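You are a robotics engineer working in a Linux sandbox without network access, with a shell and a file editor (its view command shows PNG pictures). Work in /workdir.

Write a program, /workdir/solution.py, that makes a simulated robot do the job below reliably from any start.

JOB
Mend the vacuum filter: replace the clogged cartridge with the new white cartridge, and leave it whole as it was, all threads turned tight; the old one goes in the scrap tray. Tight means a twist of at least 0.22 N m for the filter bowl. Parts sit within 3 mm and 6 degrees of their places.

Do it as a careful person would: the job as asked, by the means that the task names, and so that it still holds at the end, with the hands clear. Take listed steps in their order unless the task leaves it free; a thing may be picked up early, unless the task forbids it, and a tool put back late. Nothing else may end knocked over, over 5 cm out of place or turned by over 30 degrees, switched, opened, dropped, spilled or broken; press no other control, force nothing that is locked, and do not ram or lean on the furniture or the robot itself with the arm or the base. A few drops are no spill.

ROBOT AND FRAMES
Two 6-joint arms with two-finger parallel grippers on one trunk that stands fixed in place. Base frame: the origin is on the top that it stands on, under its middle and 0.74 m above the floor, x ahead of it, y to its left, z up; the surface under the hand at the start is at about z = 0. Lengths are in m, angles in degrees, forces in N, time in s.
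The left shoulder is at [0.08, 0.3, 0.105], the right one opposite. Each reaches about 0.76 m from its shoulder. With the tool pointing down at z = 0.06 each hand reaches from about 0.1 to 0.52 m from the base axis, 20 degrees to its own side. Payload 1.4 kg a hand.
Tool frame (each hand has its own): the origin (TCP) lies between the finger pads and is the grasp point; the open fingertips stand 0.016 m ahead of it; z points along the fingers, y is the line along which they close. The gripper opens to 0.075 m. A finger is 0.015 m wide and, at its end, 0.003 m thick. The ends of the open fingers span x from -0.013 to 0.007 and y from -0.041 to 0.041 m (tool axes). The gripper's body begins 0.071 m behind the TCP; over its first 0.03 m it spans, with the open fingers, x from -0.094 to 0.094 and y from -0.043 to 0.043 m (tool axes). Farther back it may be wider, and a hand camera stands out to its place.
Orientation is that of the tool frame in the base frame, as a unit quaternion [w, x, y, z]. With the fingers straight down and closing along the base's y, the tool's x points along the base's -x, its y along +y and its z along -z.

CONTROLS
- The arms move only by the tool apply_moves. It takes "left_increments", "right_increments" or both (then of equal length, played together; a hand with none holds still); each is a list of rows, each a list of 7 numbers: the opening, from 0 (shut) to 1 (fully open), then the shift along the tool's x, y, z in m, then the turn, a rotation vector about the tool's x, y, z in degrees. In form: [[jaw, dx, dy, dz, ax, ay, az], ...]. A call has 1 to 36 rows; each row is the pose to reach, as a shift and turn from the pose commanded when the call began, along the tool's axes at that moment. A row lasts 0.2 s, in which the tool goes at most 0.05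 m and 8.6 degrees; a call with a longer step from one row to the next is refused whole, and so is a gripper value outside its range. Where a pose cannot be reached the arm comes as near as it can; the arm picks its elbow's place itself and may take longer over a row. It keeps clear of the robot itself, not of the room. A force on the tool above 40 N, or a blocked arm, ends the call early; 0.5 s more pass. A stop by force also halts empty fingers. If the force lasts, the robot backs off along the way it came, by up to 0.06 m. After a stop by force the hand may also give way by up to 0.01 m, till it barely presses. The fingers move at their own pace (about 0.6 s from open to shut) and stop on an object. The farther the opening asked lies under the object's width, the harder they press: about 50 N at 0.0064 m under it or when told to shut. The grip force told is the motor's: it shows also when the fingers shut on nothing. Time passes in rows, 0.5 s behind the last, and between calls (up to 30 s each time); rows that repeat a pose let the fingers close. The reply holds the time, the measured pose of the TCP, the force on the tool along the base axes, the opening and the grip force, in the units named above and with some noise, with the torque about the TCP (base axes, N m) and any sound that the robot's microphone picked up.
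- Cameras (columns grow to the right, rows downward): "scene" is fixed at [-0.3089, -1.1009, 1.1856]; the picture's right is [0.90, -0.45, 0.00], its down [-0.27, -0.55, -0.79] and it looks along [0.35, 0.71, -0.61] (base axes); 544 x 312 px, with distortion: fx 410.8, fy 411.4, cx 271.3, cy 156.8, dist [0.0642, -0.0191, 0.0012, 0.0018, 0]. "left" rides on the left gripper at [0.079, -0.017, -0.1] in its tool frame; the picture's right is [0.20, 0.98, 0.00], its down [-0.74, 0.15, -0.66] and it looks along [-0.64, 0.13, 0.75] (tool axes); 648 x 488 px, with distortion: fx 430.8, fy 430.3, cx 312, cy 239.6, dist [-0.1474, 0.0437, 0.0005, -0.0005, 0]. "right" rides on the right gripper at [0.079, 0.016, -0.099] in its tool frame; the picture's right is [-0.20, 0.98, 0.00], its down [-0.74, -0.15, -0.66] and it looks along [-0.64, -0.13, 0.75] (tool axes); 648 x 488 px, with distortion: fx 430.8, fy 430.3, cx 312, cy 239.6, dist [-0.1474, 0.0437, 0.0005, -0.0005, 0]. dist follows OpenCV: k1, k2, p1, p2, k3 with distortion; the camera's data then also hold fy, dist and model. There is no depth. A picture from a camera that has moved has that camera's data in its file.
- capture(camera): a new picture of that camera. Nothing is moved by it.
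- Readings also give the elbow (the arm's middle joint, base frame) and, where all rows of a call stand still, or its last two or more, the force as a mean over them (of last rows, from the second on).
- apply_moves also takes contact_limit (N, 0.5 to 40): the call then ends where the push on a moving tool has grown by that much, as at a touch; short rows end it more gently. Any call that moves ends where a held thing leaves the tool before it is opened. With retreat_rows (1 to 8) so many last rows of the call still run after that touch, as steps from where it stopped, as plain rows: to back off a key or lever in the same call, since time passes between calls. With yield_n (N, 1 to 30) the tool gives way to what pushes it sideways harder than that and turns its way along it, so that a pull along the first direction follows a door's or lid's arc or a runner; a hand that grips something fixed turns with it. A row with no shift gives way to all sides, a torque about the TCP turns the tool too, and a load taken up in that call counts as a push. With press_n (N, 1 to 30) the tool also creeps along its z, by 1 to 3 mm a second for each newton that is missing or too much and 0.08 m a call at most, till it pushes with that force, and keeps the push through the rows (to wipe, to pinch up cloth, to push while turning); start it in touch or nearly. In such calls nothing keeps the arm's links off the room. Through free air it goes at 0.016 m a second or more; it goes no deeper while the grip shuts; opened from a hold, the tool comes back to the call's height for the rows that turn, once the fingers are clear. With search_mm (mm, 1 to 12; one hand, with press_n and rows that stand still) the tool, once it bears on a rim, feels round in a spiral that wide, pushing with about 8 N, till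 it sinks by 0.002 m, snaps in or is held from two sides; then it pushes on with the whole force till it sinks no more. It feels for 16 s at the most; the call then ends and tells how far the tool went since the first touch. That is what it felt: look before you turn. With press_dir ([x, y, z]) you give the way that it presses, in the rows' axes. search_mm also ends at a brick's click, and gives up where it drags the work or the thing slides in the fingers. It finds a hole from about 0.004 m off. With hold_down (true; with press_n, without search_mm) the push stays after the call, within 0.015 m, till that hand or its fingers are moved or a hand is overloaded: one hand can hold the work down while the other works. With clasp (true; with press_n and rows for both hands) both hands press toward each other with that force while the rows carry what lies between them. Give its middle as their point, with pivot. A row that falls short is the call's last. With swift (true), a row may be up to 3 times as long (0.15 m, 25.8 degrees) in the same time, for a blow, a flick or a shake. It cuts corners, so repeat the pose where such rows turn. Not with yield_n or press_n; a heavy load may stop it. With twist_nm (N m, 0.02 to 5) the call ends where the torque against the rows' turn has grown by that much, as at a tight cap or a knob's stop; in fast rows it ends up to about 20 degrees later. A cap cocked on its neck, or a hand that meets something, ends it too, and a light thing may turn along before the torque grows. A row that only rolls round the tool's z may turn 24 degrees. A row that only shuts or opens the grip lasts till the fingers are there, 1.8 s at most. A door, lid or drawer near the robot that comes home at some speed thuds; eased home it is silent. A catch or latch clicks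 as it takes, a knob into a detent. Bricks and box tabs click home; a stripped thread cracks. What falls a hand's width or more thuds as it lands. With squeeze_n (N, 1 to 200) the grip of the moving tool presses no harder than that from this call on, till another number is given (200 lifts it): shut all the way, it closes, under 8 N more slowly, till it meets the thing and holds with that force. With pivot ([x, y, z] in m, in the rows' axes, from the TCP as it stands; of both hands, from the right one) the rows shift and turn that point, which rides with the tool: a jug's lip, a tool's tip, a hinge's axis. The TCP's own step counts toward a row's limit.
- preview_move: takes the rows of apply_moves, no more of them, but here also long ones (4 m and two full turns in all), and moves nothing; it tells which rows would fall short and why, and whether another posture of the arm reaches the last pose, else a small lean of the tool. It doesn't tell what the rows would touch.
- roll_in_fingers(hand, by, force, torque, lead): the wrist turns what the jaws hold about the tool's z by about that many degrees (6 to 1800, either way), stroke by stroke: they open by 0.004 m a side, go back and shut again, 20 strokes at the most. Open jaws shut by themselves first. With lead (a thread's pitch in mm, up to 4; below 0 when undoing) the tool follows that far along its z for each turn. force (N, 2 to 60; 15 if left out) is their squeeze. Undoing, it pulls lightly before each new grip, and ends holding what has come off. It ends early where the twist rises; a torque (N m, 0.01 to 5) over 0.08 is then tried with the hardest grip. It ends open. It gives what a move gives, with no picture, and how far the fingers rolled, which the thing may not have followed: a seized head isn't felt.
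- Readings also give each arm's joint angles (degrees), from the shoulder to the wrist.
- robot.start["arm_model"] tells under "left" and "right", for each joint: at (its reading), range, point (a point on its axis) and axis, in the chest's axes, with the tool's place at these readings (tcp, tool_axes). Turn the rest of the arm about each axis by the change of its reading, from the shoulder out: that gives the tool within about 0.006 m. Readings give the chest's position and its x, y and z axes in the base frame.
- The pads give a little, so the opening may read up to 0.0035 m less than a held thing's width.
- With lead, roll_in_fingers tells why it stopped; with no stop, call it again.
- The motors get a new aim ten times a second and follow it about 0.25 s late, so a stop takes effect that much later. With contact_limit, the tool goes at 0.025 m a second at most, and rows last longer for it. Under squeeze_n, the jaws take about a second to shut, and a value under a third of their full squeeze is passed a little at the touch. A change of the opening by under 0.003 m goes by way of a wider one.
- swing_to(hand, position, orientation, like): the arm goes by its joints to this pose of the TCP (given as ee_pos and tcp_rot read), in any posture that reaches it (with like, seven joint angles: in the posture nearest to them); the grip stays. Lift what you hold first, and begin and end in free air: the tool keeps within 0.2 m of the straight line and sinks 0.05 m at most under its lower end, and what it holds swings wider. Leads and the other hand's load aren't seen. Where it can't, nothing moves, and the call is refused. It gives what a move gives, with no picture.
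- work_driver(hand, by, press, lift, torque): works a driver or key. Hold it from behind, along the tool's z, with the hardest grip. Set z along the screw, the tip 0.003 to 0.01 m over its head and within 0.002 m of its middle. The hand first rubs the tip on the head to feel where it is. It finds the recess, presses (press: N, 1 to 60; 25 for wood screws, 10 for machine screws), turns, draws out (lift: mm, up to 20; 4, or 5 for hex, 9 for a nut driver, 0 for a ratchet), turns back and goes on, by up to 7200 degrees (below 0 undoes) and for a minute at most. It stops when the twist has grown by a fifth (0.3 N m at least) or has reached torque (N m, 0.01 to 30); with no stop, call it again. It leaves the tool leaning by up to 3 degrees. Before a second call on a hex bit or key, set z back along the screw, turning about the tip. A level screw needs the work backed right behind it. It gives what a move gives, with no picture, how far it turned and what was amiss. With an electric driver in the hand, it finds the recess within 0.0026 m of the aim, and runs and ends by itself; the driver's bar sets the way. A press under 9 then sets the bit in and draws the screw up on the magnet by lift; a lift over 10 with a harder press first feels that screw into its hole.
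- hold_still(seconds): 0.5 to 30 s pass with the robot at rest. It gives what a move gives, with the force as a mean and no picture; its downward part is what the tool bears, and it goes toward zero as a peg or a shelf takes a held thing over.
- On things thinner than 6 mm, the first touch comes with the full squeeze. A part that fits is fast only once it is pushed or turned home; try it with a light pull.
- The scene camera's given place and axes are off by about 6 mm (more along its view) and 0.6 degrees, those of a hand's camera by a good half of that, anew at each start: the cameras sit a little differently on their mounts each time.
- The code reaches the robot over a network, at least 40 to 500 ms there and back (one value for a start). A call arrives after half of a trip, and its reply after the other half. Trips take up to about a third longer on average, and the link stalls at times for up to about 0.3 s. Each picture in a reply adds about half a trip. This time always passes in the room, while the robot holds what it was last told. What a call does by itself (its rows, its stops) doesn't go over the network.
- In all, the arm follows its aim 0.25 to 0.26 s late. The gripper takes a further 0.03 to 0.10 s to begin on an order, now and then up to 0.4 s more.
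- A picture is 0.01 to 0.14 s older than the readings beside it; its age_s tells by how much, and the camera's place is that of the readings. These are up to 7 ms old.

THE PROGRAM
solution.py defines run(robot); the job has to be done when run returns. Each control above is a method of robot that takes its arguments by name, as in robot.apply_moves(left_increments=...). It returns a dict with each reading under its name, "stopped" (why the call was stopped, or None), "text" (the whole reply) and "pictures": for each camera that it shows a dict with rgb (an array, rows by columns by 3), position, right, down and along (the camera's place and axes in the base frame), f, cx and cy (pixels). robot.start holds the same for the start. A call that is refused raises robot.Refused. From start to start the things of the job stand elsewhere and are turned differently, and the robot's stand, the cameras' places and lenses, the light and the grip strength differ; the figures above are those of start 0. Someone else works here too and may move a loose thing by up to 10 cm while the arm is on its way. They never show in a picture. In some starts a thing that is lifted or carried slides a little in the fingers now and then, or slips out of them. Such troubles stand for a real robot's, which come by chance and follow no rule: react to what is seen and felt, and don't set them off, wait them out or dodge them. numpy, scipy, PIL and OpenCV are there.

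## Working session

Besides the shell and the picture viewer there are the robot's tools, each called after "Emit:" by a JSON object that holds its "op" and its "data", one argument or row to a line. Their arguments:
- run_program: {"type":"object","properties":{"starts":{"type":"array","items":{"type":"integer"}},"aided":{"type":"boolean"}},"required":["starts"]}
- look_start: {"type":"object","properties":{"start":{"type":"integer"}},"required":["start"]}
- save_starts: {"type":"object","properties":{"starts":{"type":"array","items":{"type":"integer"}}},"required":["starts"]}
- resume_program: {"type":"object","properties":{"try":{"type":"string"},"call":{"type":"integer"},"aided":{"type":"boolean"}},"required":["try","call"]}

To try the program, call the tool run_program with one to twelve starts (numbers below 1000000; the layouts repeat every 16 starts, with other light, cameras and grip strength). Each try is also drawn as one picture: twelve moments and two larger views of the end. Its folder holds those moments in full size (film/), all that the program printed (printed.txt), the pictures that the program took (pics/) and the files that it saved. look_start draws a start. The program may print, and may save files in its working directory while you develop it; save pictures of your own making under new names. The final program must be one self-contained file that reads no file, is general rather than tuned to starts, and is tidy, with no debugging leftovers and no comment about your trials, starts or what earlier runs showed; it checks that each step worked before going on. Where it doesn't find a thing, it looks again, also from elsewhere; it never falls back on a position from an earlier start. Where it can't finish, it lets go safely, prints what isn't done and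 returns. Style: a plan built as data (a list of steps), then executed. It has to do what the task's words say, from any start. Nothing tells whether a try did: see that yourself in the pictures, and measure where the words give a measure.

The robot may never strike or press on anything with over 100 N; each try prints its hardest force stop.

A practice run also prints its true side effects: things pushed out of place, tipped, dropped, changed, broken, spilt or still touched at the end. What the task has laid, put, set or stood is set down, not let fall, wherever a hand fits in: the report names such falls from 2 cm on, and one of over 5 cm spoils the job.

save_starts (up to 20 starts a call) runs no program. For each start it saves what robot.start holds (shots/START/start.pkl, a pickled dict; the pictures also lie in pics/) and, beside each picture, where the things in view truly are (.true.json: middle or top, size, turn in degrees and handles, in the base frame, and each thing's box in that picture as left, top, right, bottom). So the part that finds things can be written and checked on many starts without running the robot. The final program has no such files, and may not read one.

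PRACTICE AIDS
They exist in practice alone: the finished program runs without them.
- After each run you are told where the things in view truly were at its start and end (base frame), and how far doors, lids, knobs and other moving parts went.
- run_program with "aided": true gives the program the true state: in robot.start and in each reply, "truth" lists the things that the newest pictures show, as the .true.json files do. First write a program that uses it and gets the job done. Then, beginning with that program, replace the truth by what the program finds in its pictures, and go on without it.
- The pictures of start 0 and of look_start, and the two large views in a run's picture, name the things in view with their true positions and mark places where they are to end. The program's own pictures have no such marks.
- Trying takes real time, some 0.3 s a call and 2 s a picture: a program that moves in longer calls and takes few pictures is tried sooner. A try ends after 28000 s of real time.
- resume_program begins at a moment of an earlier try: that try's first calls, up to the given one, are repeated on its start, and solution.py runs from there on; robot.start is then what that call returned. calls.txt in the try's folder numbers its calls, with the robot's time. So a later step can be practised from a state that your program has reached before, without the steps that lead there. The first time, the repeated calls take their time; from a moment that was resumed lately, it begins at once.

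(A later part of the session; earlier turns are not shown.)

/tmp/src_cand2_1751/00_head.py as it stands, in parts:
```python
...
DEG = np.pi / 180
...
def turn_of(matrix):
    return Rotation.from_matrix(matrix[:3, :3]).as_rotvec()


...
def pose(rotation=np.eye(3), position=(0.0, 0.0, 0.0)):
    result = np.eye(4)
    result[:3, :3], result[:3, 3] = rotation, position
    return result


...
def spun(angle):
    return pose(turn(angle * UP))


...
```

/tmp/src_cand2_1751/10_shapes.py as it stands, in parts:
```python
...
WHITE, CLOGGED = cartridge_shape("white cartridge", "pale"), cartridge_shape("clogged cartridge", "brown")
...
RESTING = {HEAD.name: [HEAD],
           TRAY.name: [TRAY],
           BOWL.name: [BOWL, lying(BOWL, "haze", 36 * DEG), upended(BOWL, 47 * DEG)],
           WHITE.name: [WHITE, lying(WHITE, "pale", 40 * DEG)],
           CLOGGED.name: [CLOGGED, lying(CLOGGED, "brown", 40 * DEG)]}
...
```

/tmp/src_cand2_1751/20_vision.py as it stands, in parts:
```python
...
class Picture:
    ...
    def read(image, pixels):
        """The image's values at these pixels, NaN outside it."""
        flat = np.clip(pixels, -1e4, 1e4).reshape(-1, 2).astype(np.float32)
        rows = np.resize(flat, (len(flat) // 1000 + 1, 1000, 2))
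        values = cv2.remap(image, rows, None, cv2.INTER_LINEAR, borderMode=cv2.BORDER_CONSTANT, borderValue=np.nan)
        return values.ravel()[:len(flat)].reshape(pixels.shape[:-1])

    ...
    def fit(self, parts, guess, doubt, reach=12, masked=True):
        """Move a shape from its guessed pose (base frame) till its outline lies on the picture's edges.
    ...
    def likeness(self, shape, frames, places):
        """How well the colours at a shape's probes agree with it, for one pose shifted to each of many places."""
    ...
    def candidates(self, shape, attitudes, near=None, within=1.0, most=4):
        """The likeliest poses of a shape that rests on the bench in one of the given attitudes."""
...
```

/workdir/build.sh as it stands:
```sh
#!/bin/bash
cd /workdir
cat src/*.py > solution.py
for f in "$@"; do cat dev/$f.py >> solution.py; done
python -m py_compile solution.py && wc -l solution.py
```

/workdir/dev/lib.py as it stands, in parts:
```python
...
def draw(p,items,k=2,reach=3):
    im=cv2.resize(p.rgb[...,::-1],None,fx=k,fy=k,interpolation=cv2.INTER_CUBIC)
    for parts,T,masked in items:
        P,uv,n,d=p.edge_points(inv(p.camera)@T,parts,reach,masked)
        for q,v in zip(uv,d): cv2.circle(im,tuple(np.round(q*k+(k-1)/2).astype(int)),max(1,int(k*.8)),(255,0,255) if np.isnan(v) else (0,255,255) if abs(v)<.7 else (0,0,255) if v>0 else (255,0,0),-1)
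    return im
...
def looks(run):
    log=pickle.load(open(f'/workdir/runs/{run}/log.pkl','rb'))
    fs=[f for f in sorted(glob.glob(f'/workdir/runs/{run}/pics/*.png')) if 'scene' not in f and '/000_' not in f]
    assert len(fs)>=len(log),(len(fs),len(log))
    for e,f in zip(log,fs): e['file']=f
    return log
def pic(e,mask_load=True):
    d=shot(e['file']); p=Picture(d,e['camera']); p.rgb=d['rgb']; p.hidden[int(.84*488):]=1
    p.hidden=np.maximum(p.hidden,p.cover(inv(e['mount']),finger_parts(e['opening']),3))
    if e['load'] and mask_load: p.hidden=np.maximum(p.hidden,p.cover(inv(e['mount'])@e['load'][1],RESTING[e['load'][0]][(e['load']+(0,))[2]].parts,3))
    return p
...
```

```bash
cd /workdir && ls runs | tail -20 && cat dev/hooks.py dev/c.sh dev/mk.sh dev/drop.py && sed -n 225,300p runs/046_start52/log.txt | cut -c1-200
```

```text
040_start180006
041_start25
041_start44
041_start47
041_start50
041_start53
041_start55
042_start53
043_start53
044_start53
045_start47
045_start50
045_start53
045_start55
046_start45
046_start46
046_start48
046_start49
046_start51
046_start52

# ---- development hooks
import sys, pickle, traceback
np.set_printoptions(precision=1, suppress=True, linewidth=220)
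class Spy:
    def __init__(s, robot): s.r=robot; s.start=robot.start; s.Refused=robot.Refused; s.n=0; s.truth=robot.start.get('truth'); s.log=[]
    def _c(s,name,**k):
        s.n+=1; r=getattr(s.r,name)(**k)
        if r.get('truth'): s.truth=r['truth']
        return r
    def capture(s,**k): return s._c('capture',**k)
    def preview_move(s,**k):
        r=s._c('preview_move',**k)
        if 'every row' not in r['text']: print('     preview',r['text'][:150])
        return r
    def apply_moves(s,**k):
        r=s._c('apply_moves',**k); side='left' if 'left_increments' in k else 'right'; rows=k[side+'_increments']
        ex=[l for l in r['text'].split('\n') if not l.startswith(('right','chest','left','time')) and l.strip()]
        print('  #%d %s t%.0f %dr'%(s.n,side[0],r['time'],len(rows)),'j%.2f'%rows[-1][0],np.array(rows[-1][1:4])*1000,np.array(rows[-1][4:]),{a:b for a,b in k.items() if 'incr' not in a} or '','p',np.array(r[side+'_ee_pos'])*1000,'F',r[side+'_wrist_force'],'Tz',r[side+'_torque'][2],'w%.1f'%(r[side+'_grip_width']*1000),'q4 %.0f q6 %.0f'%(r[side+'_joint angles'][4],r[side+'_joint angles'][6]),' '.join(ex)[:170])
        return r
    def __getattr__(s,name): return lambda **k: s._c(name,**k)
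def _true(spy,name):
    for x in spy.truth or []:
        if name in x['name'] and 'centre' in x: return (np.array(x['centre'])*1000).astype(int).tolist(),x['yaw'],x['tilt']
_look=Arm.look; _level=Arm.level; _ml=Arm.measure_load; _fit=Picture.fit; _find=Picture.find
def look(self):
    p=_look(self); spy=self.robot
    print('  #%d look'%spy.n,self.side[0],'tool',self.tool[:3,3]*1000,*[(n[0],_true(spy,n)) for n in ('white','bowl','clog') if spy.truth and _true(spy,n)])
    spy.log.append(dict(camera=p.camera.copy(),n=spy.n,side=self.side,measured=self.measured.copy(),tool=self.tool,mount=self.mount.copy(),opening=self.opening,load=None if self.load is None else (self.load.shape.name,self.load.grip.copy(),[w is self.load.shape for w in RESTING[self.load.shape.name]].index(True)),truth=spy.truth))
    return p
def level(self,picture,found):
    r=_level(self,picture,found)
    print('     level ->',r[:3,3]*1000,'yaw %.1f'%(turn_of(r)[2]/DEG),'slant',self.slant[:2]/DEG,'lift %.1f roll %.0f'%(self.lift*1000,self.place_of(self.tool)[5]/DEG),'last fit %.2f %d'%picture.lastfit[1:])
    self.robot.log[-1].update(found=r.copy(),slant=self.slant.copy(),lift=self.lift,fit=picture.lastfit[1:])
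    return r
def fit(self,*a,**k):
    self.lastfit=_fit(self,*a,**k); self.__dict__.setdefault('fits',[]).append(self.lastfit); return self.lastfit
def ml(self,picture):
    picture.fits=[]; r=_ml(self,picture); g=self.load.grip; picture.lastfit=max(picture.fits,key=merit_of)
    print('     load',self.load.shape.name[:5],g[:3,3]*1000,turn_of(g[:3,:3]@DOWN)/DEG,'fit %.2f %d'%picture.lastfit[1:],'foot',(self.tool@g)[:3,3]*1000)
    return r
def find(self,shape,*a,**k):
    r=_find(self,shape,*a,**k)
    if r is not None: print('     found',shape.name[:6],'h%.0f'%(shape.body[2,3]*1000),r.pose[:3,3]*1000,turn_of(r.pose)/DEG,'%.2f %d'%r[1:])
    return r
Arm.look=look; Arm.level=level; Arm.measure_load=ml; Picture.fit=fit; Picture.find=find
def _wrap(cls,name,fmt):
    f=getattr(cls,name)
    def g(self,*a,**k):
        r=f(self,*a,**k); print('    ',name,fmt(self,a,r)); return r
    setattr(cls,name,g)
_wrap(Job,'match_on_filter',lambda s,a,r:(a[0].name[:5],r and '%.2f %d z%.1f'%(r.share,r.count,r.pose[2,3]*1000)))
_wrap(Job,'best_grasp',lambda s,a,r:'%s s%d%s most %.2f'%(a[0].side,a[2].side,'e'*a[2].by_ends,a[3])+(' None' if r is None else ' cost %.2f place %s'%(s.hindrance(a[0],a[1].shape,r),a[0].place_of(r[0])/[DEG,.001,.001,DEG,DEG,DEG])))
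_wrap(Job,'hover',lambda s,a,r:'%s %s'%(a[0][:3,3]*1000,s.arm.place_of(s.arm.tool)/[DEG,.001,.001,DEG,DEG,DEG]))
_wrap(Job,'centre_wrist',lambda s,a,r:(s.arm.offset*1000,s.axis*1000))
_co=carry_out
def carry_out(job,step):
    print(' STEP',step.aim); return _co(job,step)
_run=run
def run(robot):
    import contextlib
    spy=Spy(robot)
    with open('log.txt','w') as f, contextlib.redirect_stdout(f):
        try: _run(spy)
        except Exception: traceback.print_exc(file=sys.stdout)
    pickle.dump(spy.log,open('log.pkl','wb'))
    T=open('log.txt').read(); print([l.split(': ')[-1][:60] for l in T.split('\n') if l and not l.startswith(' ')][-8:],'leant',T.count('leant'))
#!/bin/bash
# c.sh run from to : compact log lines
sed -n "$2,$3p" /workdir/runs/$1/log.txt | sed "s/  */ /g; s/'//g; s/\[ /[/g; s/(${DROPT:-c}, ([^)]*))//g; s/{contact_limit: \([0-9]*\)}/cl\1/; s/Tz [-0-9.]* //; s/-0\. /0 /g; s/\. / /g; s/stopped in row \([0-9]*\).*/STOP\1/" | cut -c1-${W:-150}
#!/bin/bash
# mk.sh "{1:(2,20)}" seed
cd /workdir; sed "s/__STEPS__/$1/; s/__SEED__/${2:-0}/; s/__FORCE__/${3:-0}/" dev/drop.py > dev/drop_.py; ./build.sh hooks drop_

# ---- practice drops: open the fingers in mid carry
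DROP_STEPS=__STEPS__
_play=Arm.play; _co2=carry_out; _st={'left':None,'rng':None}
def carry_out(job,step):
    if _st['rng'] is None: _st['rng']=np.random.default_rng(int(np.asarray(job.arm.robot.start['pictures']['left']['rgb']).sum())+__SEED__)
    i=PLAN.index(step); _st['left']=int(_st['rng'].integers(*DROP_STEPS[i])) if i in DROP_STEPS else None; _st['job']=job
    return _co2(job,step)
def play(self,poses,**o):
    job=_st.get('job')
    if self.load is not None and _st['left'] is not None and not o:
        foot=(self.tool@self.load.grip)[:3,3]
        if norm((foot-job.axis)[:2])>.01 or foot[2]>.08:
            if len(poses)>_st['left']:
                n=_st['left']; _st['left']=None
                if n: _play(self,poses[:n])
                print('PRACTICE DROP',self.load.shape.name,(self.tool@self.load.grip)[:3,3]*1000)
                w=(self.opening+.005)/.075
                self.robot.apply_moves(**{self.side+'_increments':[[w,0,0,0,0,0,0]]})
                self.robot.apply_moves(**{self.side+'_increments':[[0,0,0,0,0,0,0]]})
                return _play(self,[self.tool])
            _st['left']-=len(poses)
    return _play(self,poses,**o)
Arm.play=play
_bg=Job.best_grasp; _tk=Job.take
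def bg(self,arm,placed,style,most):
    if __FORCE__ and on_side(placed.shape) and placed.shape.name!='bowl' and not _st.get('ends') and self.arm.load is None:
        side=_st.setdefault('side',int(_st['rng'].integers(2)))
        if style!=Style(side,True) and most==EASY: return None
    return _bg(self,arm,placed,style,most)
def tk(self,thing,hold):
    if width_of(self.seen[thing.name].shape,hold.grip)==.048: _st['ends']=True; print('BY ENDS',_st.get('side'))
    return _tk(self,thing,hold)
Job.best_grasp=bg; Job.take=tk
     match_on_filter ('white', None)
  #163 l t295 4r j1.00 [-52.6   6.6   3.3] [-0.2 -6.4 -1.5]  p [336.1  89.3 158. ] F [-3.9, 2.6, -2.4] Tz -0.03 w74.5 q4 78 q6 1 
  #164 look l tool [333.4  90.5 156.5] ('w', ([231, -253, 17], 41.0, 90)) ('b', ([177, -38, 34], -172.0, 0)) ('c', ([324, 279, 28], 28.0, 180))
  #165 look l tool [333.4  90.5 156.5] ('w', ([231, -253, 17], 41.0, 90)) ('b', ([177, -38, 34], -172.0, 0)) ('c', ([324, 279, 28], 28.0, 180))
  #166 l t299 8r j1.00 [119.9  21.6 -15.6] [-0.6  6.5 -4.9]  p [254.  180.8 155.4] F [0.2, -1.4, -1.7] Tz 0.04 w74.5 q4 80 q6 1 
  #167 look l tool [250.9 181.5 154.3] ('w', ([231, -253, 17], 41.0, 90)) ('b', ([177, -38, 34], -172.0, 0)) ('c', ([324, 279, 28], 28.0, 180))
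  #168 l t302 10r j1.00 [ -55.4 -143.2   -5.7] [ 1.2 -1.4 26.7]  p [224.8  30.3 157.1] F [-3.7, 5.6, -2.8] Tz 0.05 w74.5 q4 83 q6 1 
  #169 look l tool [222.1  32.8 155.3] ('w', ([231, -253, 17], 41.0, 90)) ('b', ([177, -38, 34], -172.0, 0)) ('c', ([324, 279, 28], 28.0, 180))
  #170 l t305 10r j1.00 [-140.4   74.4    9.9] [ -1.8 -17.4  -9.1]  p [359.8 -52.2 155.8] F [-5.7, 6.7, -4.2] Tz 0.0 w74.5 q4 76 q6 0 
  #171 look l tool [357.5 -50.7 153.8] ('w', ([231, -253, 17], 41.0, 90)) ('b', ([177, -38, 34], -172.0, 0)) ('c', ([324, 279, 28], 28.0, 180))
  #172 l t310 20r j1.00 [219.7 205.9 -69.3] [ -8.   19.1 -40.7]  p [368.2 257.4 154.2] F [3.1, -0.6, 1.5] Tz 0.02 w74.5 q4 82 q6 1 
  #173 look l tool [365.6 256.9 152.7] ('w', ([231, -253, 17], 41.0, 90)) ('b', ([177, -38, 34], -172.0, 0)) ('c', ([324, 279, 28], 28.0, 180))
  #174 l t315 17r j1.00 [ 195.9 -137.   -18. ] [ 2.1 -2.5 49.7]  p [154.7 149.8 158. ] F [2.1, -1.3, 2.0] Tz 0.0 w74.5 q4 82 q6 2 
  #175 look l tool [152.2 152.1 156.5] ('w', ([231, -253, 17], 41.0, 90)) ('b', ([177, -38, 34], -172.0, 0)) ('c', ([324, 279, 28], 28.0, 180))
  #176 l t319 15r j1.00 [-262.5  -30.4   11.5] [  0.4 -12.1   3.9]  p [269.3 -89.3 157.1] F [-3.1, 8.2, -3.9] Tz -0.04 w74.5 q4 84 q6 0 
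  #177 look l tool [266.8 -87.1 155.3] ('w', ([231, -253, 17], 41.0, 90)) ('b', ([177, -38, 34], -172.0, 0)) ('c', ([324, 279, 28], 28.0, 180))
     found white  h18 [ 223.1 -267.1    5.4] [ -0.7  -1.1 -48.7] 0.61 53
     best_grasp left s1e most 0.45 None
     preview right hand would fall short: row 1 (row 1: the arm would meet the other arm; short by 0.044 m and 12.0 degrees; no clear posture reaches the last pose
     best_grasp right s1e most 0.45 cost 0.21 place [ 11.4 166.6  25.  -19.9  34.7  29.9]
  #179 l t324 19r j1.00 [320.7 212.7 -69.4] [ -9.   13.9 -61.4]  p [303.2 299.5 154.1] F [3.2, -1.1, 2.0] Tz -0.05 w74.5 q4 80 q6 2 
  #180 r t325 2r j1.00 [  0.1   0.  -23.5] [ 0.1 -1.3 -0. ]  p [ 397.5 -298.6  154.6] F [-1.5, 0.7, -2.1] Tz -0.04 w75.0 q4 87 q6 0 
  #181 r t329 13r j1.00 [228.7  19.2  -5. ] [ -0.7  -4.8 -11.3]  p [ 169.5 -278.9  153.9] F [1.9, -1.2, 2.0] Tz 0.02 w75.0 q4 85 q6 -0 
  #182 look r tool [ 169.5 -278.8  154.3] ('w', ([231, -253, 17], 41.0, 90)) ('b', ([177, -38, 34], -172.0, 0)) ('c', ([324, 279, 28], 28.0, 180))
  #183 r t331 4r j1.00 [-46.4  23.    4.2] [-0.4  6.  -8. ]  p [ 209.1 -248.4  154.7] F [-2.2, -0.4, -2.7] Tz -0.02 w75.0 q4 84 q6 -0 
  #184 look r tool [ 209.1 -248.5  154.7] ('w', ([231, -253, 17], 41.0, 90)) ('b', ([177, -38, 34], -172.0, 0)) ('c', ([324, 279, 28], 28.0, 180))
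  #185 r t333 7r j1.00 [-82.3  54.3  -0.9] [  0.1  -0.4 -12.6]  p [ 268.4 -168.4  157.8] F [-2.2, -2.4, -1.8] Tz -0.01 w75.0 q4 83 q6 0 
  #186 look r tool [ 268.5 -168.8  157.8] ('w', ([231, -253, 17], 41.0, 90)) ('b', ([177, -38, 34], -172.0, 0)) ('c', ([324, 279, 28], 28.0, 180))
  #187 r t336 9r j1.00 [ 83.5 115.6   2.9] [  0.   -0.1 -35.8]  p [ 137.6 -114.6  153.9] F [1.5, 2.1, 0.8] Tz 0.04 w75.0 q4 82 q6 -0 
  #188 look r tool [ 138.4 -114.8  154. ] ('w', ([231, -253, 17], 41.0, 90)) ('b', ([177, -38, 34], -172.0, 0)) ('c', ([324, 279, 28], 28.0, 180))
  #189 r t340 16r j1.00 [ -62.3 -227.1   -0.1] [ 2.1 -5.5 40.9]  p [ 372.4 -143.9  154.9] F [-4.6, -2.1, -3.2] Tz 0.07 w75.0 q4 81 q6 0 
  #190 look r tool [ 372.6 -144.   154.6] ('w', ([231, -253, 17], 41.0, 90)) ('b', ([177, -38, 34], -172.0, 0)) ('c', ([324, 279, 28], 28.0, 180))
  #191 r t344 12r j1.00 [ 84.7 167.5 -10.1] [ -2.    5.8 -32.4]  p [221.4 -31.7 157.1] F [0.6, 1.1, -0.5] Tz 0.02 w75.0 q4 86 q6 -0 
  #192 look r tool [222.2 -31.8 156.9] ('w', ([231, -253, 17], 41.0, 90)) ('b', ([177, -38, 34], -172.0, 0)) ('c', ([324, 279, 28], 28.0, 180))
  #193 r t347 7r j1.00 [-80.2 -78.5   2.1] [  1.3 -11.7  11.4]  p [328.   -4.  154.6] F [-4.3, -3.7, -2.6] Tz -0.01 w75.0 q4 79 q6 0 
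  #194 look r tool [328.5  -4.1 154.4] ('w', ([231, -253, 17], 41.0, 90)) ('b', ([177, -38, 34], -172.0, 0)) ('c', ([324, 279, 28], 28.0, 180))
  #195 r t350 11r j1.00 [ 61.5 175.4 -12.8] [ -4.1   5.6 -27.4]  p [155.   68.1 151.7] F [0.8, 1.2, 0.6] Tz 0.0 w75.0 q4 84 q6 0 
  #196 look r tool [155.6  67.6 151.9] ('w', ([231, -253, 17], 41.0, 90)) ('b', ([177, -38, 34], -172.0, 0)) ('c', ([324, 279, 28], 28.0, 180))
  #197 r t354 12r j1.00 [-82.5 -54.7   6.3] [-3.  -5.4 76.6]  p [229.2 135.3 156.7] F [0.8, 3.0, 1.9] Tz 0.06 w75.0 q4 88 q6 65 
  #198 look r tool [229.2 135.3 156.2] ('w', ([231, -253, 17], 41.0, 90)) ('b', ([177, -38, 34], -172.0, 0)) ('c', ([324, 279, 28], 28.0, 180))
  #199 r t358 13r j1.00 [87.5 10.1 -3. ] [ -6.3  -3.8 -80.4]  p [142.1 145.5 154.8] F [1.5, 10.1, 4.3] Tz 0.04 w75.0 q4 78 q6 0 
  #200 look r tool [142.9 145.6 154.3] ('w', ([231, -253, 17], 41.0, 90)) ('b', ([177, -38, 34], -172.0, 0)) ('c', ([324, 279, 28], 28.0, 180))
  #201 r t362 11r j1.00 [  -6.9 -174.8    0.5] [  8.7 -12.   18.9]  p [315.2 120.5 156.1] F [4.6, 6.8, 3.2] Tz 0.05 w75.0 q4 60 q6 0 
  #202 look r tool [315.4 120.4 155.5] ('w', ([231, -253, 17], 41.0, 90)) ('b', ([177, -38, 34], -172.0, 0)) ('c', ([324, 279, 28], 28.0, 180))
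  #203 r t365 8r j1.00 [-10.7 120.7   6.7] [ -6.7  -0.1 -11.6]  p [218.6 195.4 157.7] F [-3.0, -9.0, -3.9] Tz 0.04 w75.0 q4 66 q6 0 
  #204 look r tool [219.  195.7 157.9] ('w', ([231, -253, 17], 41.0, 90)) ('b', ([177, -38, 34], -172.0, 0)) ('c', ([324, 279, 28], 28.0, 180))
  #205 r t372 25r j1.00 [ 386.1 -229.2 -225.1] [19.1 26.6 70.3]  p [ 302.3 -301.6  156.6] F [1.8, 0.5, 2.2] Tz -0.03 w75.0 q4 83 q6 -0 
  #206 l t379 34r j1.00 [ 109.5 -453.2  -30.7] [ 18.5 -24.4  72. ]  p [ 190.5 -154.1  158.5] F [-0.5, 4.5, -2.9] Tz -0.05 w74.5 q4 65 q6 0 
  #207 look l tool [ 188.3 -151.3  156. ] ('w', ([231, -253, 17], 41.0, 90)) ('b', ([177, -38, 34], -172.0, 0)) ('c', ([324, 279, 28], 28.0, 180))
     found white  h18 [ 223.3 -268.     9.1] [ -0.6  -0.9 -48.4] 0.64 55
     best_grasp left s1e most 0.45 None
     preview right hand would fall short: row 1 (row 1: the arm would meet the other arm; short by 0.1 m and 36.0 degrees; no clear posture reaches the last pose f
     best_grasp right s1e most 0.45 cost 0.15 place [ 11.1 166.6  25.  -20.3  34.4  30.5]
  #209 l t385 23r j1.00 [ 368.7  235.  -166.3] [-18.4  24.4 -72. ]  p [303.8 299.  155.1] F [2.6, -0.6, 0.3] Tz 0.0 w74.5 q4 80 q6 2 
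  #210 r t387 8r j1.00 [131.6  23.    1.5] [ -0.9  -6.  -10.9]  p [ 170.6 -279.1  154. ] F [0.9, 0.9, 0.4] Tz 0.01 w75.0 q4 85 q6 -0 
  #211 look r tool [ 170.6 -279.3  154. ] ('w', ([231, -253, 17], 41.0, 90)) ('b', ([177, -38, 34], -172.0, 0)) ('c', ([324, 279, 28], 28.0, 180))
  #212 r t390 4r j1.00 [-45.6  23.9   3.6] [-0.4  5.8 -8.2]  p [ 208.3 -248.   157.3] F [-1.1, -1.2, -0.8] Tz -0.02 w75.0 q4 85 q6 0 
  #213 look r tool [ 208.5 -248.2  157.2] ('w', ([231, -253, 17], 41.0, 90)) ('b', ([177, -38, 34], -172.0, 0)) ('c', ([324, 279, 28], 28.0, 180))
  #214 r t392 7r j1.00 [-82.9  54.    1.3] [ -0.2  -0.5 -12.7]  p [ 270.  -167.3  154. ] F [-2.7, -3.0, -2.4] Tz 0.05 w75.0 q4 82 q6 0 
  #215 look r tool [ 270.  -167.5  154.4] ('w', ([231, -253, 17], 41.0, 90)) ('b', ([177, -38, 34], -172.0, 0)) ('c', ([324, 279, 28], 28.0, 180))
  #216 r t395 10r j1.00 [ 85.5 115.4  -1. ] [  0.    0.6 -35.8]  p [ 135.8 -115.1  154.5] F [0.3, 3.4, 2.1] Tz 0.01 w75.0 q4 82 q6 0 
  #217 look r tool [ 136.3 -115.2  154.9] ('w', ([231, -253, 17], 41.0, 90)) ('b', ([177, -38, 34], -172.0, 0)) ('c', ([324, 279, 28], 28.0, 180))
  #218 r t400 16r j1.00 [ -63.  -229.1    0.1] [ 2.1 -5.8 41.1]  p [ 371.9 -144.3  157.4] F [-3.2, -2.4, -2.6] Tz 0.02 w75.0 q4 82 q6 -0 
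  #219 look r tool [ 372.3 -144.3  157.5] ('w', ([231, -253, 17], 41.0, 90)) ('b', ([177, -38, 34], -172.0, 0)) ('c', ([324, 279, 28], 28.0, 180))
  #220 r t403 12r j1.00 [ 84.1 168.   -6.3] [ -1.7   5.8 -32.2]  p [222.4 -31.4 152.5] F [0.8, 1.2, 0.9] Tz -0.06 w75.0 q4 85 q6 -0 
  #221 look r tool [222.7 -31.5 152.5] ('w', ([231, -253, 17], 41.0, 90)) ('b', ([177, -38, 34], -172.0, 0)) ('c', ([324, 279, 28], 28.0, 180))
  #222 r t406 7r j1.00 [-79.9 -78.2  -2.3] [  1.1 -11.9  11.3]  p [329.6  -2.2 154.5] F [-5.8, -5.8, -3.4] Tz -0.04 w75.0 q4 79 q6 0 
  #223 look r tool [330.   -2.1 154.7] ('w', ([231, -253, 17], 41.0, 90)) ('b', ([177, -38, 34], -172.0, 0)) ('c', ([324, 279, 28], 28.0, 180))
  #224 r t409 11r j1.00 [ 64.5 174.8 -13.9] [ -4.4   5.6 -27.6]  p [156.9  66.2 153.9] F [-1.0, -2.6, -2.7] Tz 0.01 w75.0 q4 84 q6 -0 
  #225 look r tool [157.1  65.9 154.2] ('w', ([231, -253, 17], 41.0, 90)) ('b', ([177, -38, 34], -172.0, 0)) ('c', ([324, 279, 28], 28.0, 180))
  #226 r t413 13r j1.00 [-83.4 -53.    8.3] [-2.4 -5.7 76.6]  p [228.8 133.2 155.7] F [1.7, 3.7, 2.4] Tz 0.04 w75.0 q4 86 q6 65 
  #227 look r tool [229.  133.3 155.8] ('w', ([231, -253, 17], 41.0, 90)) ('b', ([177, -38, 34], -172.0, 0)) ('c', ([324, 279, 28], 28.0, 180))
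  #228 r t417 13r j1.00 [87.2 12.5 -3.4] [ -6.5  -3.6 -80.2]  p [141.7 148.2 154.8] F [2.3, 7.4, 3.5] Tz -0.05 w75.0 q4 78 q6 0 
  #229 look r tool [142.2 148.4 154.7] ('w', ([231, -253, 17], 41.0, 90)) ('b', ([177, -38, 34], -172.0, 0)) ('c', ([324, 279, 28], 28.0, 180))
  #230 r t421 11r j1.00 [  -4.4 -176.1    0.8] [  8.5 -12.   18.9]  p [317.5 119.9 153.6] F [-3.9, -6.2, -4.2] Tz -0.02 w75.0 q4 60 q6 -0 
  #231 look r tool [317.6 120.8 154.3] ('w', ([231, -253, 17], 41.0, 90)) ('b', ([177, -38, 34], -172.0, 0)) ('c', ([324, 279, 28], 28.0, 180))
```

```bash
cd /workdir && cat src/20_vision.py && sed -n 66,80p src/25_arm.py
```

```text
# --------------------------------------------------------------------------------------------------------- vision

Match = namedtuple("Match", "pose share count")


def merit_of(match):
    return match.share * match.count


def ramp(values, low, high):
    return np.clip((values - low) / (high - low), 0, 1).astype(np.float32)


def camera_pose(shot):
    return pose(nearest_rotation(np.array([shot["right"], shot["down"], shot["along"]], float).T), shot["position"])


class Picture:
    """A picture, its colours weighed against the green of the bench, and where its camera is taken to be."""

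    def __init__(self, shot, camera):
        self.camera = camera
        self.focus = np.array([shot["f"], shot.get("fy", shot["f"])], float)
        self.middle = np.array([shot["cx"], shot["cy"]], float)
        self.distortion = np.array(shot.get("dist", np.zeros(5)), float)
        rgb = cv2.GaussianBlur(np.asarray(shot["rgb"], np.float32), (0, 0), 0.7) + 4
        red, green, blue = cv2.split(np.log(cv2.GaussianBlur(rgb, (0, 0), 0.8)))
        hue, warmth = green - (red + blue) / 2, red - blue
        bench = (hue > 0.08) & (hue < 0.3) & (abs(warmth) < 0.4) & (rgb[..., 1] > 60)
        if bench.sum() < 200:
            raise Trouble("the bench is not in the picture")
        hue, warmth = hue / np.median(hue[bench]), warmth - np.median(warmth[bench])
        red, green, blue = cv2.split(rgb / np.median(rgb[bench], axis=0) * np.float32([0.96, 1.08, 0.96]))
        light = (red + green + blue) / 3
        plain = ramp(abs(warmth), 0.45, 0.25)
        grey = plain * ramp(hue, 0.65, 0.4) * ramp(hue, -1.5, -0.8)
        near, disc = np.ones((5, 5), np.uint8), cv2.getStructuringElement(cv2.MORPH_ELLIPSE, (25, 25))
        self.maps = {"light": light, "green": (green - (red + blue) / 2) / 0.12, "blue": (blue - red) / 0.8,
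                     "red": (red - green) / 0.7, "tinge": np.minimum((red - green) / 0.7, 0.2),
                     "filled": cv2.morphologyEx(light, cv2.MORPH_CLOSE, disc)}
        self.classes = {"bench": plain * ramp(hue, 0.6, 0.8) * ramp(light, 0.3, 0.45),
                        "grey": grey,
                        "haze": plain * ramp(hue, 0.85, 0.7) * ramp(light, 0.55, 0.7),
                        "dark": plain * ramp(light, 0.75, 0.55),
                        "pale": cv2.dilate(grey * ramp(light, 0.6, 0.85), near),
                        "blue": cv2.dilate(ramp(warmth, -0.4, -0.7), near),
                        "red": ramp(warmth, 0.4, 0.7) * ramp(hue, -0.8, -1.6),
                        "brown": cv2.dilate(ramp(warmth, 0.4, 0.7) * ramp(hue, -0.5, 0.2), near)}
        self.hidden = np.zeros_like(light)

    def project(self, points):
        """Pixels of points that are given in the camera's frame."""
        flat = points[..., :2] / np.maximum(points[..., 2:], 1e-3)
        x, y = flat[..., :1], flat[..., 1:]
        k1, k2, p1, p2, k3 = self.distortion
        r2 = np.minimum(x * x + y * y, 1.5)
        skew = np.concatenate([2 * p1 * x * y + p2 * (2 * x * x + r2), 2 * p2 * x * y + p1 * (2 * y * y + r2)], -1)
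        return (flat * (1 + r2 * (k1 + r2 * (k2 + r2 * k3))) + np.clip(skew, -0.1, 0.1)) * self.focus + self.middle

    def pixels(self, points):
        return self.project(carried(inv(self.camera), points))

    @staticmethod
    def read(image, pixels):
        """The image's values at these pixels, NaN outside it."""
        flat = np.clip(pixels, -1e4, 1e4).reshape(-1, 2).astype(np.float32)
        rows = np.resize(flat, (len(flat) // 1000 + 1, 1000, 2))
        values = cv2.remap(image, rows, None, cv2.INTER_LINEAR, borderMode=cv2.BORDER_CONSTANT, borderValue=np.nan)
        return values.ravel()[:len(flat)].reshape(pixels.shape[:-1])

    def share(self, colour, points):
        """How much of a colour class shows at these points (base frame); NaN where they are out of sight."""
        pixels = self.pixels(points)
        return np.where(self.read(self.hidden, pixels) < 0.5, self.read(self.classes[colour], pixels), np.nan)

    def outline(self, view, corners):
        """Points along a convex part's outline, their pixels and the outward normals there."""
        inside = carried(view, corners)
        flat = inside[:, :2] / np.maximum(inside[:, 2:], 1e-3) * self.focus
        hull = cv2.convexHull(flat.astype(np.float32), returnPoints=False)[:, 0]
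        hull = np.r_[hull, hull[0]]
        length = np.r_[0, np.cumsum(norm(np.diff(flat[hull], axis=0), axis=1))]
        count = int(np.clip(length[-1] / 4, 16, 300))
        at = (np.arange(count) + 0.5) * length[-1] / count
        points = np.column_stack([np.interp(at, length, column) for column in corners[hull].T])
        pixels = self.project(carried(view, points))
        along = np.roll(pixels, -1, axis=0) - np.roll(pixels, 1, axis=0)
        return points, pixels, along[:, ::-1] * [1, -1] / np.maximum(norm(along, axis=1, keepdims=True), 1e-9)

    def cover(self, view, parts, margin=0):
        """A mask of where the parts show."""
        mask = np.zeros(self.hidden.shape, np.uint8)
        for part in parts:
            pixels = np.clip(self.outline(view, part.corners)[1], -3000, 3000)
            cv2.fillPoly(mask, [np.round(pixels * 8).astype(np.int32)], 1, shift=3)
        return cv2.dilate(mask, np.ones((2 * margin + 1,) * 2, np.uint8)).astype(np.float32)

    def nearest_edges(self, pixels, normals, cues, reach):
        """How far out along each normal the cues' edge lies; NaN where there is none."""
        at = np.arange(-reach - 1.5, reach + 1.6, 0.5)
        sideways = normals[:, ::-1] * [1.2, -1.2]
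        grid = np.array([(pixels + side * sideways)[:, None] + normals[:, None] * at[:, None] for side in (-1, 0, 1)])
        strength = 0
        for channel, step in cues:
            profile = self.read(self.maps[channel], grid).mean(axis=0)
            strength = np.maximum(strength, np.nan_to_num(profile[:, 4:] - profile[:, :-4]) / step)
        at, before, peak, after = at[3:-3], strength[:, :-2], strength[:, 1:-1], strength[:, 2:]
        merit = np.sqrt(peak) * (peak > 1) * (peak >= before) * (peak >= after) / (1 + (at / reach) ** 2)
        best = np.arange(len(pixels)), merit.argmax(axis=1)
        shift = 0.25 * (before[best] - after[best]) / np.minimum(before[best] - 2 * peak[best] + after[best], -1e-6)
        return np.where(merit[best] > 0, at[best[1]] + shift, np.nan)

    def edge_points(self, view, parts, reach, masked):
        """Outline points that should be in sight, with their pixels, normals and distances to the picture's edges."""
        cover = self.cover(view, parts)
        rows = []
        for part in (part for part in parts if part.cues):
            points, pixels, normals = self.outline(view, part.corners)
            keep = self.read(self.hidden * masked, pixels + 3 * normals) + self.read(self.hidden * masked, pixels) < 0.1
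            if part.seen == "clear":
                keep &= self.read(cover, pixels + 2 * normals) + self.read(cover, pixels + 4 * normals) < 0.4
            elif part.seen != "all":
                lower = ((self.project(carried(view, points - 0.002 * UP)) - pixels) * normals).sum(axis=1)
                keep &= lower > 1.5 if part.seen == "near" else lower < -1.5
            points, pixels, normals = points[keep], pixels[keep], normals[keep]
            rows.append((points, pixels, normals, self.nearest_edges(pixels, normals, part.cues, reach)))
        return [np.concatenate(column) for column in zip(*rows)]

    def fit(self, parts, guess, doubt, reach=12, masked=True):
        """Move a shape from its guessed pose (base frame) till its outline lies on the picture's edges.

        `doubt` holds how far the guess may be off: three shifts and three turns, along the shape's own axes.
        """
        start, change = inv(self.camera) @ guess, np.zeros(6)

        def view_at(values):
            return start @ pose(turn(values[3:]), values[:3])

        for reach in np.maximum(reach * np.array([1, 0.8, 0.55, 0.35, 0.25, 0.15, 0.1, 0.1]), 2.5).round():
            points, pixels, normals, offsets = self.edge_points(view_at(change), parts, reach, masked)
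            found = np.isfinite(offsets)
            if found.sum() < 12:
                return Match(guess, 0.0, 0)
            points, normals, edges = points[found], normals[found], (pixels + normals * offsets[:, None])[found]

            def misses(values):
                return ((self.project(carried(view_at(values), points)) - edges) * normals).sum(axis=1)

            for scale in (0.5 * reach, 0.3 * reach, 0.2 * reach):
                miss = misses(change)
                slopes = np.column_stack([(misses(change + step) - miss) / 1e-5 for step in np.eye(6) * 1e-5])
                weights = 1 / (1 + (miss / scale) ** 2) / (3 * scale) ** 2
                change -= np.linalg.solve(slopes.T * weights @ slopes + np.diag(1 / np.square(doubt)),
                                          slopes.T * weights @ miss + change / np.square(doubt))
        good = int((abs(misses(change)) < 1.2).sum())
        return Match(self.camera @ view_at(change), good / len(found), good)

    def likeness(self, shape, frames, places):
        """How well the colours at a shape's probes agree with it, for one pose shifted to each of many places."""
        score = 1.0
        for colour, probes in shape.probes:
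            shown = self.share(colour, places[:, None] + carried(frames, probes))
            in_sight = np.isfinite(shown).sum(axis=1)
            score = score * (0.05 + 2 * np.nansum(shown, axis=1) / (len(probes) + in_sight))
        return score ** (1 / len(shape.probes))

    def candidates(self, shape, attitudes, near=None, within=1.0, most=4):
        """The likeliest poses of a shape that rests on the bench in one of the given attitudes."""
        x, y = np.meshgrid(np.arange(0.0, 0.62, 0.004), np.arange(-0.6, 0.7, 0.004))
        places = np.c_[x.ravel(), y.ravel(), np.zeros(x.size)]
        if near is not None:
            places = places[norm(places[:, :2] - near[:2], axis=1) < within]
        places = places[self.share("bench", places + UP * min(shape.radius, 0.02)) < 0.7]
        if not len(places):
            return []
        scores = np.array([self.likeness(shape, attitude, places) for attitude in attitudes])
        found = []
        while len(found) < most and scores.max() > 0.3:
            which, where = np.unravel_index(scores.argmax(), scores.shape)
            found.append(pose(position=places[where]) @ attitudes[which])
            scores[:, norm(places - places[where], axis=1) < 0.02] = 0
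        return found

    def find(self, shape, attitudes, near=None, within=1.0):
        """The match of a shape that rests on the bench, or None."""
        doubt = [0.01, 0.01, 0.01, 3 * DEG, 3 * DEG, 8 * DEG if len(shape.yaws) > 1 else 1e-4]
        matches = [self.fit(shape.parts, guess, doubt, 16) for guess in self.candidates(shape, attitudes, near, within)]
        matches = [match for match in matches if match.share > 0.6 and match.count > 30
                   and self.likeness(shape, match.pose, np.zeros((1, 3)))[0] > 0.48]
        return max(matches, key=merit_of, default=None)


        return self.pose_at([*self.place_of(pose(DOWN, position))[:3], 0, -lean, roll])

    def wrist_at(self, tool, margin=2 * DEG):
        """Points along the wrist with the tool at a pose; None if the joints do not get there with room to spare."""
        target = self.as_read(tool)
        place, joints = self.place_of(target), np.zeros(len(self.axes))
        joints[0], joints[-1] = place[0] * self.axes[0, 2], place[5] * self.axes[-1, 2]
        for _ in range(25):
            frame, axes, points = np.eye(4), [], []
            for axis, point, angle in zip(self.axes, self.points, joints):
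                axes.append(frame[:3, :3] @ axis)
                points.append(carried(frame, point))
                rotation = turn(axis * angle)
                frame = frame @ pose(rotation, point - rotation @ point)
            frame = frame @ self.rest
```

```bash
cd /workdir && ls runs/046_start52/pics | sed -n 1,400p | grep -E "^(17[0-9]|18[0-9]|20[0-9]|21[01])" | grep png; grep -n "leant" runs/046_start52/log.txt | cut -c1-60,150-400 | head -20; grep -rl "leant" runs/*/log.txt | head -30; cat dev/lib.py
```

```text
173_left.png
177_left.png
179_left.png
181_left.png
184_left.png
202_left.png
204_left.png
206_left.png
209_left.png
211_left.png
488:  #397 r t732 8r j1.00 [-22.6 118.9   7.1] [ -4.7   0.1 rearm leant on something, up to 22 N
489:  #398 r t733 1r j1.00 [-8.9  5.6  6.1] [ 0.  -2.  -0.9]nt on something, up to 24 N
490:  #399 r t734 1r j1.00 [-6.9  5.1  5.4] [ 0.  -1.4 -0.7]ant on something, up to 19 N
491:  #400 r t735 1r j1.00 [-6.9  5.1  5.4] [ 0.  -1.4 -0.7]ant on something, up to 19 N
493:  #402 r t738 10r j1.00 [ -13.7 -170.5    6.3] [  8.1 -1forearm leant on something, up to 24 N
runs/021_start12/log.txt
runs/021_start5/log.txt
runs/046_start52/log.txt
import glob,json,sys,pickle,os,time,warnings
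for _f in sorted(glob.glob('/workdir/src/*.py')): exec(compile(open(_f).read(),_f,'exec'))
np.set_printoptions(precision=1,suppress=True,linewidth=200)
def shot(f):
    d=json.load(open(f.replace('.png','.json'))); d['rgb']=cv2.imread(f)[...,::-1].copy(); return d
def load(f):
    d=shot(f); p=Picture(d,camera_pose(d)); p.rgb=d['rgb']; return p
def nominal(side):
    s=1 if side=='left' else -1
    al=unit(np.array([-0.6433,0.1333*s,0.7539])); rt=unit(np.array([0.2029*s,0.9792,0])); rt=unit(rt-al*(rt@al))
    return pose(np.array([rt,np.cross(al,rt),al]).T,[0.079,-0.0164*s,-0.0998])
def draw(p,items,k=2,reach=3):
    im=cv2.resize(p.rgb[...,::-1],None,fx=k,fy=k,interpolation=cv2.INTER_CUBIC)
    for parts,T,masked in items:
        P,uv,n,d=p.edge_points(inv(p.camera)@T,parts,reach,masked)
        for q,v in zip(uv,d): cv2.circle(im,tuple(np.round(q*k+(k-1)/2).astype(int)),max(1,int(k*.8)),(255,0,255) if np.isnan(v) else (0,255,255) if abs(v)<.7 else (0,0,255) if v>0 else (255,0,0),-1)
    return im
SH={s.name:s for s in (WHITE,CLOGGED,BOWL,TRAY,HEAD)}
def looks(run):
    log=pickle.load(open(f'/workdir/runs/{run}/log.pkl','rb'))
    fs=[f for f in sorted(glob.glob(f'/workdir/runs/{run}/pics/*.png')) if 'scene' not in f and '/000_' not in f]
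    assert len(fs)>=len(log),(len(fs),len(log))
    for e,f in zip(log,fs): e['file']=f
    return log
def pic(e,mask_load=True):
    d=shot(e['file']); p=Picture(d,e['camera']); p.rgb=d['rgb']; p.hidden[int(.84*488):]=1
    p.hidden=np.maximum(p.hidden,p.cover(inv(e['mount']),finger_parts(e['opening']),3))
    if e['load'] and mask_load: p.hidden=np.maximum(p.hidden,p.cover(inv(e['mount'])@e['load'][1],RESTING[e['load'][0]][(e['load']+(0,))[2]].parts,3))
    return p
def truth(e,name):
    for x in e['truth'] or []:
        if name in x['name'] and 'centre' in x: return np.array(x['centre']),x['yaw'],x['tilt']
```

```bash
cd /workdir && cat > dev/t26.py <<'E'
exec(open('/workdir/dev/lib.py').read())
L=looks('046_start52')
S=RESTING[WHITE.name][1]
ims=[]
for e in L:
    if e['n'] in (177,182,184,207):
        p=pic(e); print(e['n'],e['file'])
        for g in p.candidates(S,[spun(y*DEG) for y in S.yaws]):
            m=p.fit(S.parts,g,[0.01, 0.01, 0.01, 3 * DEG, 3 * DEG, 8 * DEG],16)
            print('  ',g[:3,3]*1000,turn_of(g)[2]/DEG,'->',m.pose[:3,3]*1000,turn_of(m.pose)/DEG,'%.2f %d'%m[1:],'like %.2f'%p.likeness(S,m.pose,np.zeros((1,3)))[0])
            break
        im=draw(p,[(S.parts,m.pose,True)],k=1); ims.append(im)
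cv2.imwrite('/tmp/o.png',np.vstack([np.hstack(ims[:2]),np.hstack(ims[2:])]))
E
python dev/t26.py; W=200 dev/c.sh 046_start52 484 495; grep -h "leant" runs/021_start12/log.txt runs/021_start5/log.txt | cut -c1-330 | head -8
```

```text
177 /workdir/runs/046_start52/pics/211_left.png
   [ 220. -268.    0.] -45.00000000000002 -> [ 223.1 -267.1    5.4] [ -0.7  -1.1 -48.7] 0.61 53 like 1.01
182 /workdir/runs/046_start52/pics/216_right.png
   [ 220. -260.    0.] -60.00000000000001 -> [ 223.2 -259.2   -5.5] [ -1.3  -2.2 -55.2] 0.55 46 like 0.89
184 /workdir/runs/046_start52/pics/218_right.png
   [ 220. -260.    0.] -60.00000000000001 -> [ 219.5 -259.3    1.4] [  0.2   0.8 -52.5] 0.56 53 like 0.89
207 /workdir/runs/046_start52/pics/244_left.png
   [ 224. -280.    0.] -60.00000000000001 -> [ 223.3 -268.     9.1] [ -0.6  -0.9 -48.4] 0.64 55 like 1.05
 #393 r t727 12r j1.00 [80.9 170.2 -15.5] [-5.6 0 -27.4] p [149.9 47.7 164.6] F [2.8, 6.5, 3.5] w74.8 q4 77 q6 0 
 #394 look r tool [150.2 48 154.9] (w, ([219, -250, 18], 39.0, 90)) (b, ([177, -38, 34], -172.0, 0)) 
 #395 r t729 6r j1.00 [-47.3 -78.6 9.6] [2.8 -6.2 10.6] p [238.7 74.3 164.4] F [-2.1, -4.0, -1.1] w74.8 q4 73 q6 0 
 #396 look r tool [238.9 74.3 154.8] (w, ([219, -250, 18], 39.0, 90)) (b, ([177, -38, 34], -172.0, 0)) 
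 #397 r t732 8r j1.00 [-22.6 118.9 7.1] [-4.7 0.1 -14.5] p [145.4 136 168.1] F [3.5, -13.4, -4.0] w74.8 q4 85 q6 0 the right forearm leant on something, up to 22 N
 #398 r t733 1r j1.00 [-8.9 5.6 6.1] [0 -2 -0.9] p [145.4 138.2 167.9] F [5.4, -2.8, 3.8] w74.8 q4 84 q6 0 the right forearm leant on something, up to 24 N
 #399 r t734 1r j1.00 [-6.9 5.1 5.4] [0 -1.4 -0.7] p [145.4 138.2 167.9] F [5.8, -3.5, 3.2] w74.8 q4 84 q6 0 the right forearm leant on something, up to 19 N
 #400 r t735 1r j1.00 [-6.9 5.1 5.4] [0 -1.4 -0.7] p [145.4 138.2 167.9] F [6.5, -2.9, 3.7] w74.8 q4 84 q6 0 the right forearm leant on something, up to 19 N
 #401 look r tool [145.8 138.3 158 ] (w, ([219, -250, 18], 39.0, 90)) (b, ([177, -38, 34], -172.0, 0)) 
 #402 r t738 10r j1.00 [-13.7 -170.5 6.3] [8.1 -13.4 18.6] p [313.5 135.6 161.6] F [1.5, 2.9, -0.1] w74.8 q4 61 q6 0 the right forearm leant on something, up to 24 N
 #403 r t739 1r j1.00 [8.8 -10 -9.2] [1.2 1.7 0.4] p [314.4 123.4 166.2] F [1.9, 4.5, 0.7] w74.8 q4 62 q6 0 
 #404 look r tool [314.7 123.5 156.5] (w, ([219, -250, 18], 39.0, 90)) (b, ([177, -38, 34], -172.0, 0)) 
  #136 l t276 14r j0.96 [-34.2   1.1  33.8] [ 0.1 -0.   0.3] {'contact_limit': 12} p [180.2 108.7  61.8] F [-2.3, -0.3, 2.4] Tz -0.02 w72.6 q4 62 q6 54 the left forearm leant on something, up to 20 N stopped in row 8 (left hand): the force on the tool changed by as much as was asked; the commanded pose now lies on the ro
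  #137 l t278 10r j0.96 [-20.9   5.2  24.1] [-1.2  0.9 -1. ] {'contact_limit': 12} p [183.  107.7  57.9] F [-1.2, -1.3, 9.6] Tz 0.04 w72.6 q4 61 q6 53 the left forearm leant on something, up to 29 N stopped in row 5 (left hand): the force on the tool changed by as much as was asked; the commanded pose now lies on the ro
  #138 l t280 9r j0.96 [-16.9   7.8  22.2] [-1.6  1.3 -1.6] {'contact_limit': 12} p [183.6 107.1  57.5] F [-2.9, -0.5, 10.4] Tz 0.03 w72.6 q4 61 q6 53 the left forearm leant on something, up to 43 N hardest press of base, trunk or arm so far: 42 N stopped in row 5 (left hand): the force on the tool changed by as much as
  #139 l t283 8r j0.96 [ 68.9  -8.2 -74.7] [ -2.7 -43.7  -0. ]  p [182.  109.  156.2] F [-0.4, 0.8, -1.7] Tz -0.08 w72.6 q4 82 q6 86 the left forearm leant on something, up to 18 N hardest press of base, trunk or arm so far: 42 N
  #151 l t304 13r j0.96 [-33.1   2.1  34.2] [ 0.3 -0.1 -0.1] {'contact_limit': 12} p [180.  109.6  61.9] F [0.8, -1.9, 2.0] Tz -0.02 w72.6 q4 63 q6 53 the left forearm leant on something, up to 20 N hardest press of base, trunk or arm so far: 42 N stopped in row 7 (left hand): the force on the tool changed by as much as
  #152 l t306 10r j0.96 [-20.5   4.4  24.4] [-0.7  0.7 -1.2] {'contact_limit': 12} p [181.6 109.1  59.7] F [-3.2, -0.5, 5.1] Tz 0.02 w72.6 q4 62 q6 53 the left forearm leant on something, up to 21 N hardest press of base, trunk or arm so far: 42 N stopped in row 5 (left hand): the force on the tool changed by as much as
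  #153 l t308 9r j0.96 [-18.1   5.9  23.4] [-1.   1.  -1.6] {'contact_limit': 12} p [182.6 109.   58.3] F [-3.1, -2.1, 11.2] Tz 0.06 w72.6 q4 62 q6 53 the left forearm leant on something, up to 34 N hardest press of base, trunk or arm so far: 42 N stopped in row 5 (left hand): the force on the tool changed by as much as
  #154 l t310 8r j0.96 [ 69.   -6.9 -74. ] [ -1.7 -44.2  -0. ]  p [181.8 108.4 156.2] F [-2.1, 2.6, -3.1] Tz -0.03 w72.6 q4 83 q6 86 the left forearm leant on something, up to 18 N hardest press of base, trunk or arm so far: 42 N
```

View /tmp/o.png

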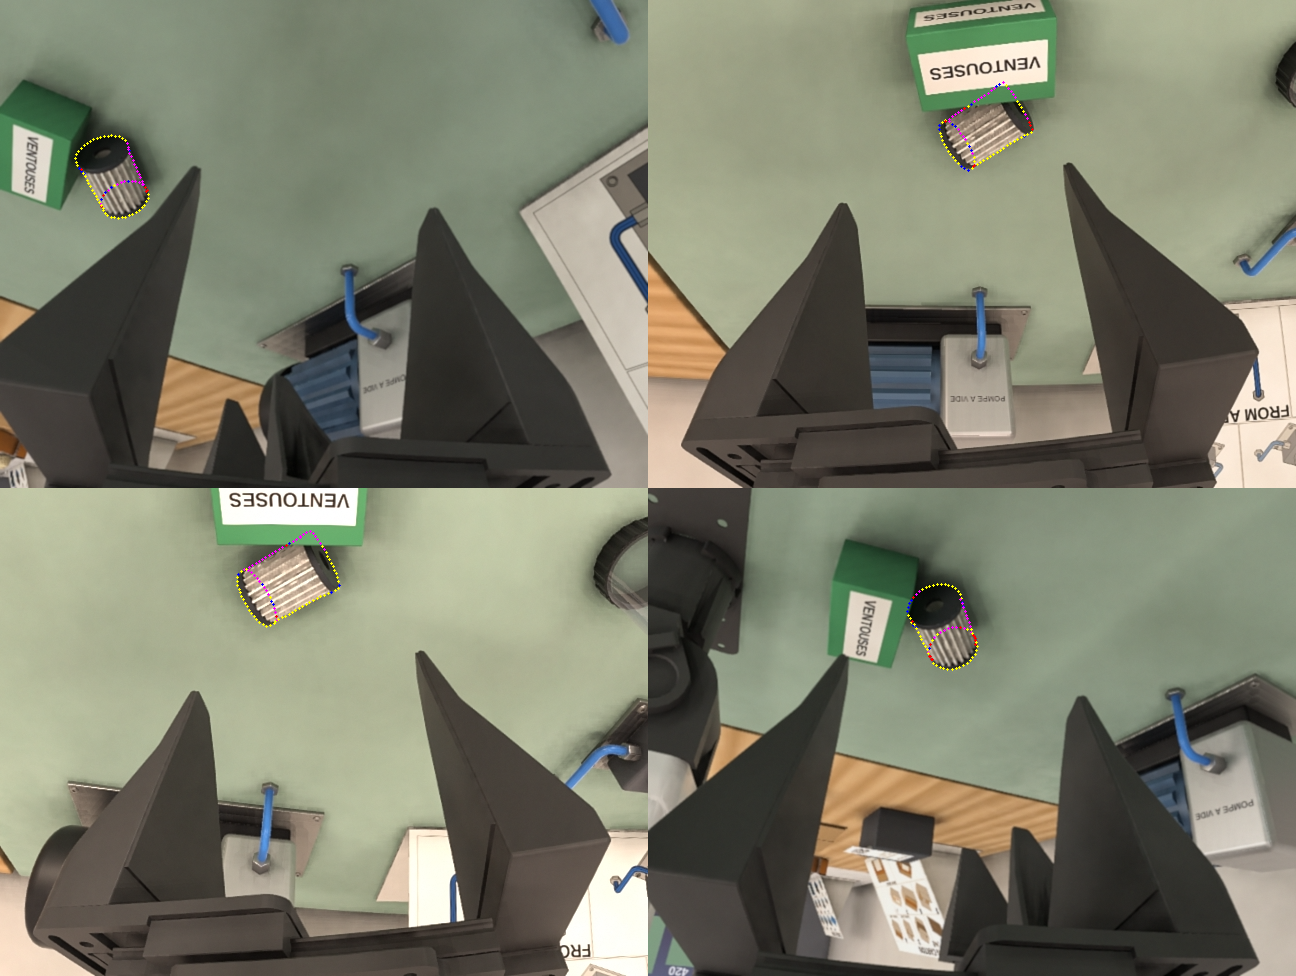

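```bash
cd /workdir && python -c "
import cv2
im=cv2.imread('runs/046_start52/pics/000_scene.png'); cv2.imwrite('/tmp/o.png',cv2.resize(im,None,fx=2.4,fy=2.4,interpolation=cv2.INTER_CUBIC))"; ls runs/046_start52/film; grep -n "leant" runs/046_start52/printed.txt runs/046_start52/calls.txt | head -3; ls runs/046_start52
```

```text
00_0s.png
01_40s.png
02_85s.png
03_114s.png
04_161s.png
05_226s.png
06_315s.png
07_445s.png
08_620s.png
09_729s.png
10_856s.png
11_955s.png
runs/046_start52/printed.txt:1:['the white cartridge has slipped out of the fingers', 'BY ENDS 1', 'the white cartridge has slipped out of the fingers', 'the white cartridge is nowhere to be seen', 'the white cartridge is no longer where it was', 'the white cartridge is no longer where it was', 'something is in the way of the fingers beside the white cart', 'fit the white cartridge; set the bowl on its thread; screw t'] leant 5
calls.txt
film
film.png
log.pkl
log.txt
pics
printed.txt
solution.py
```

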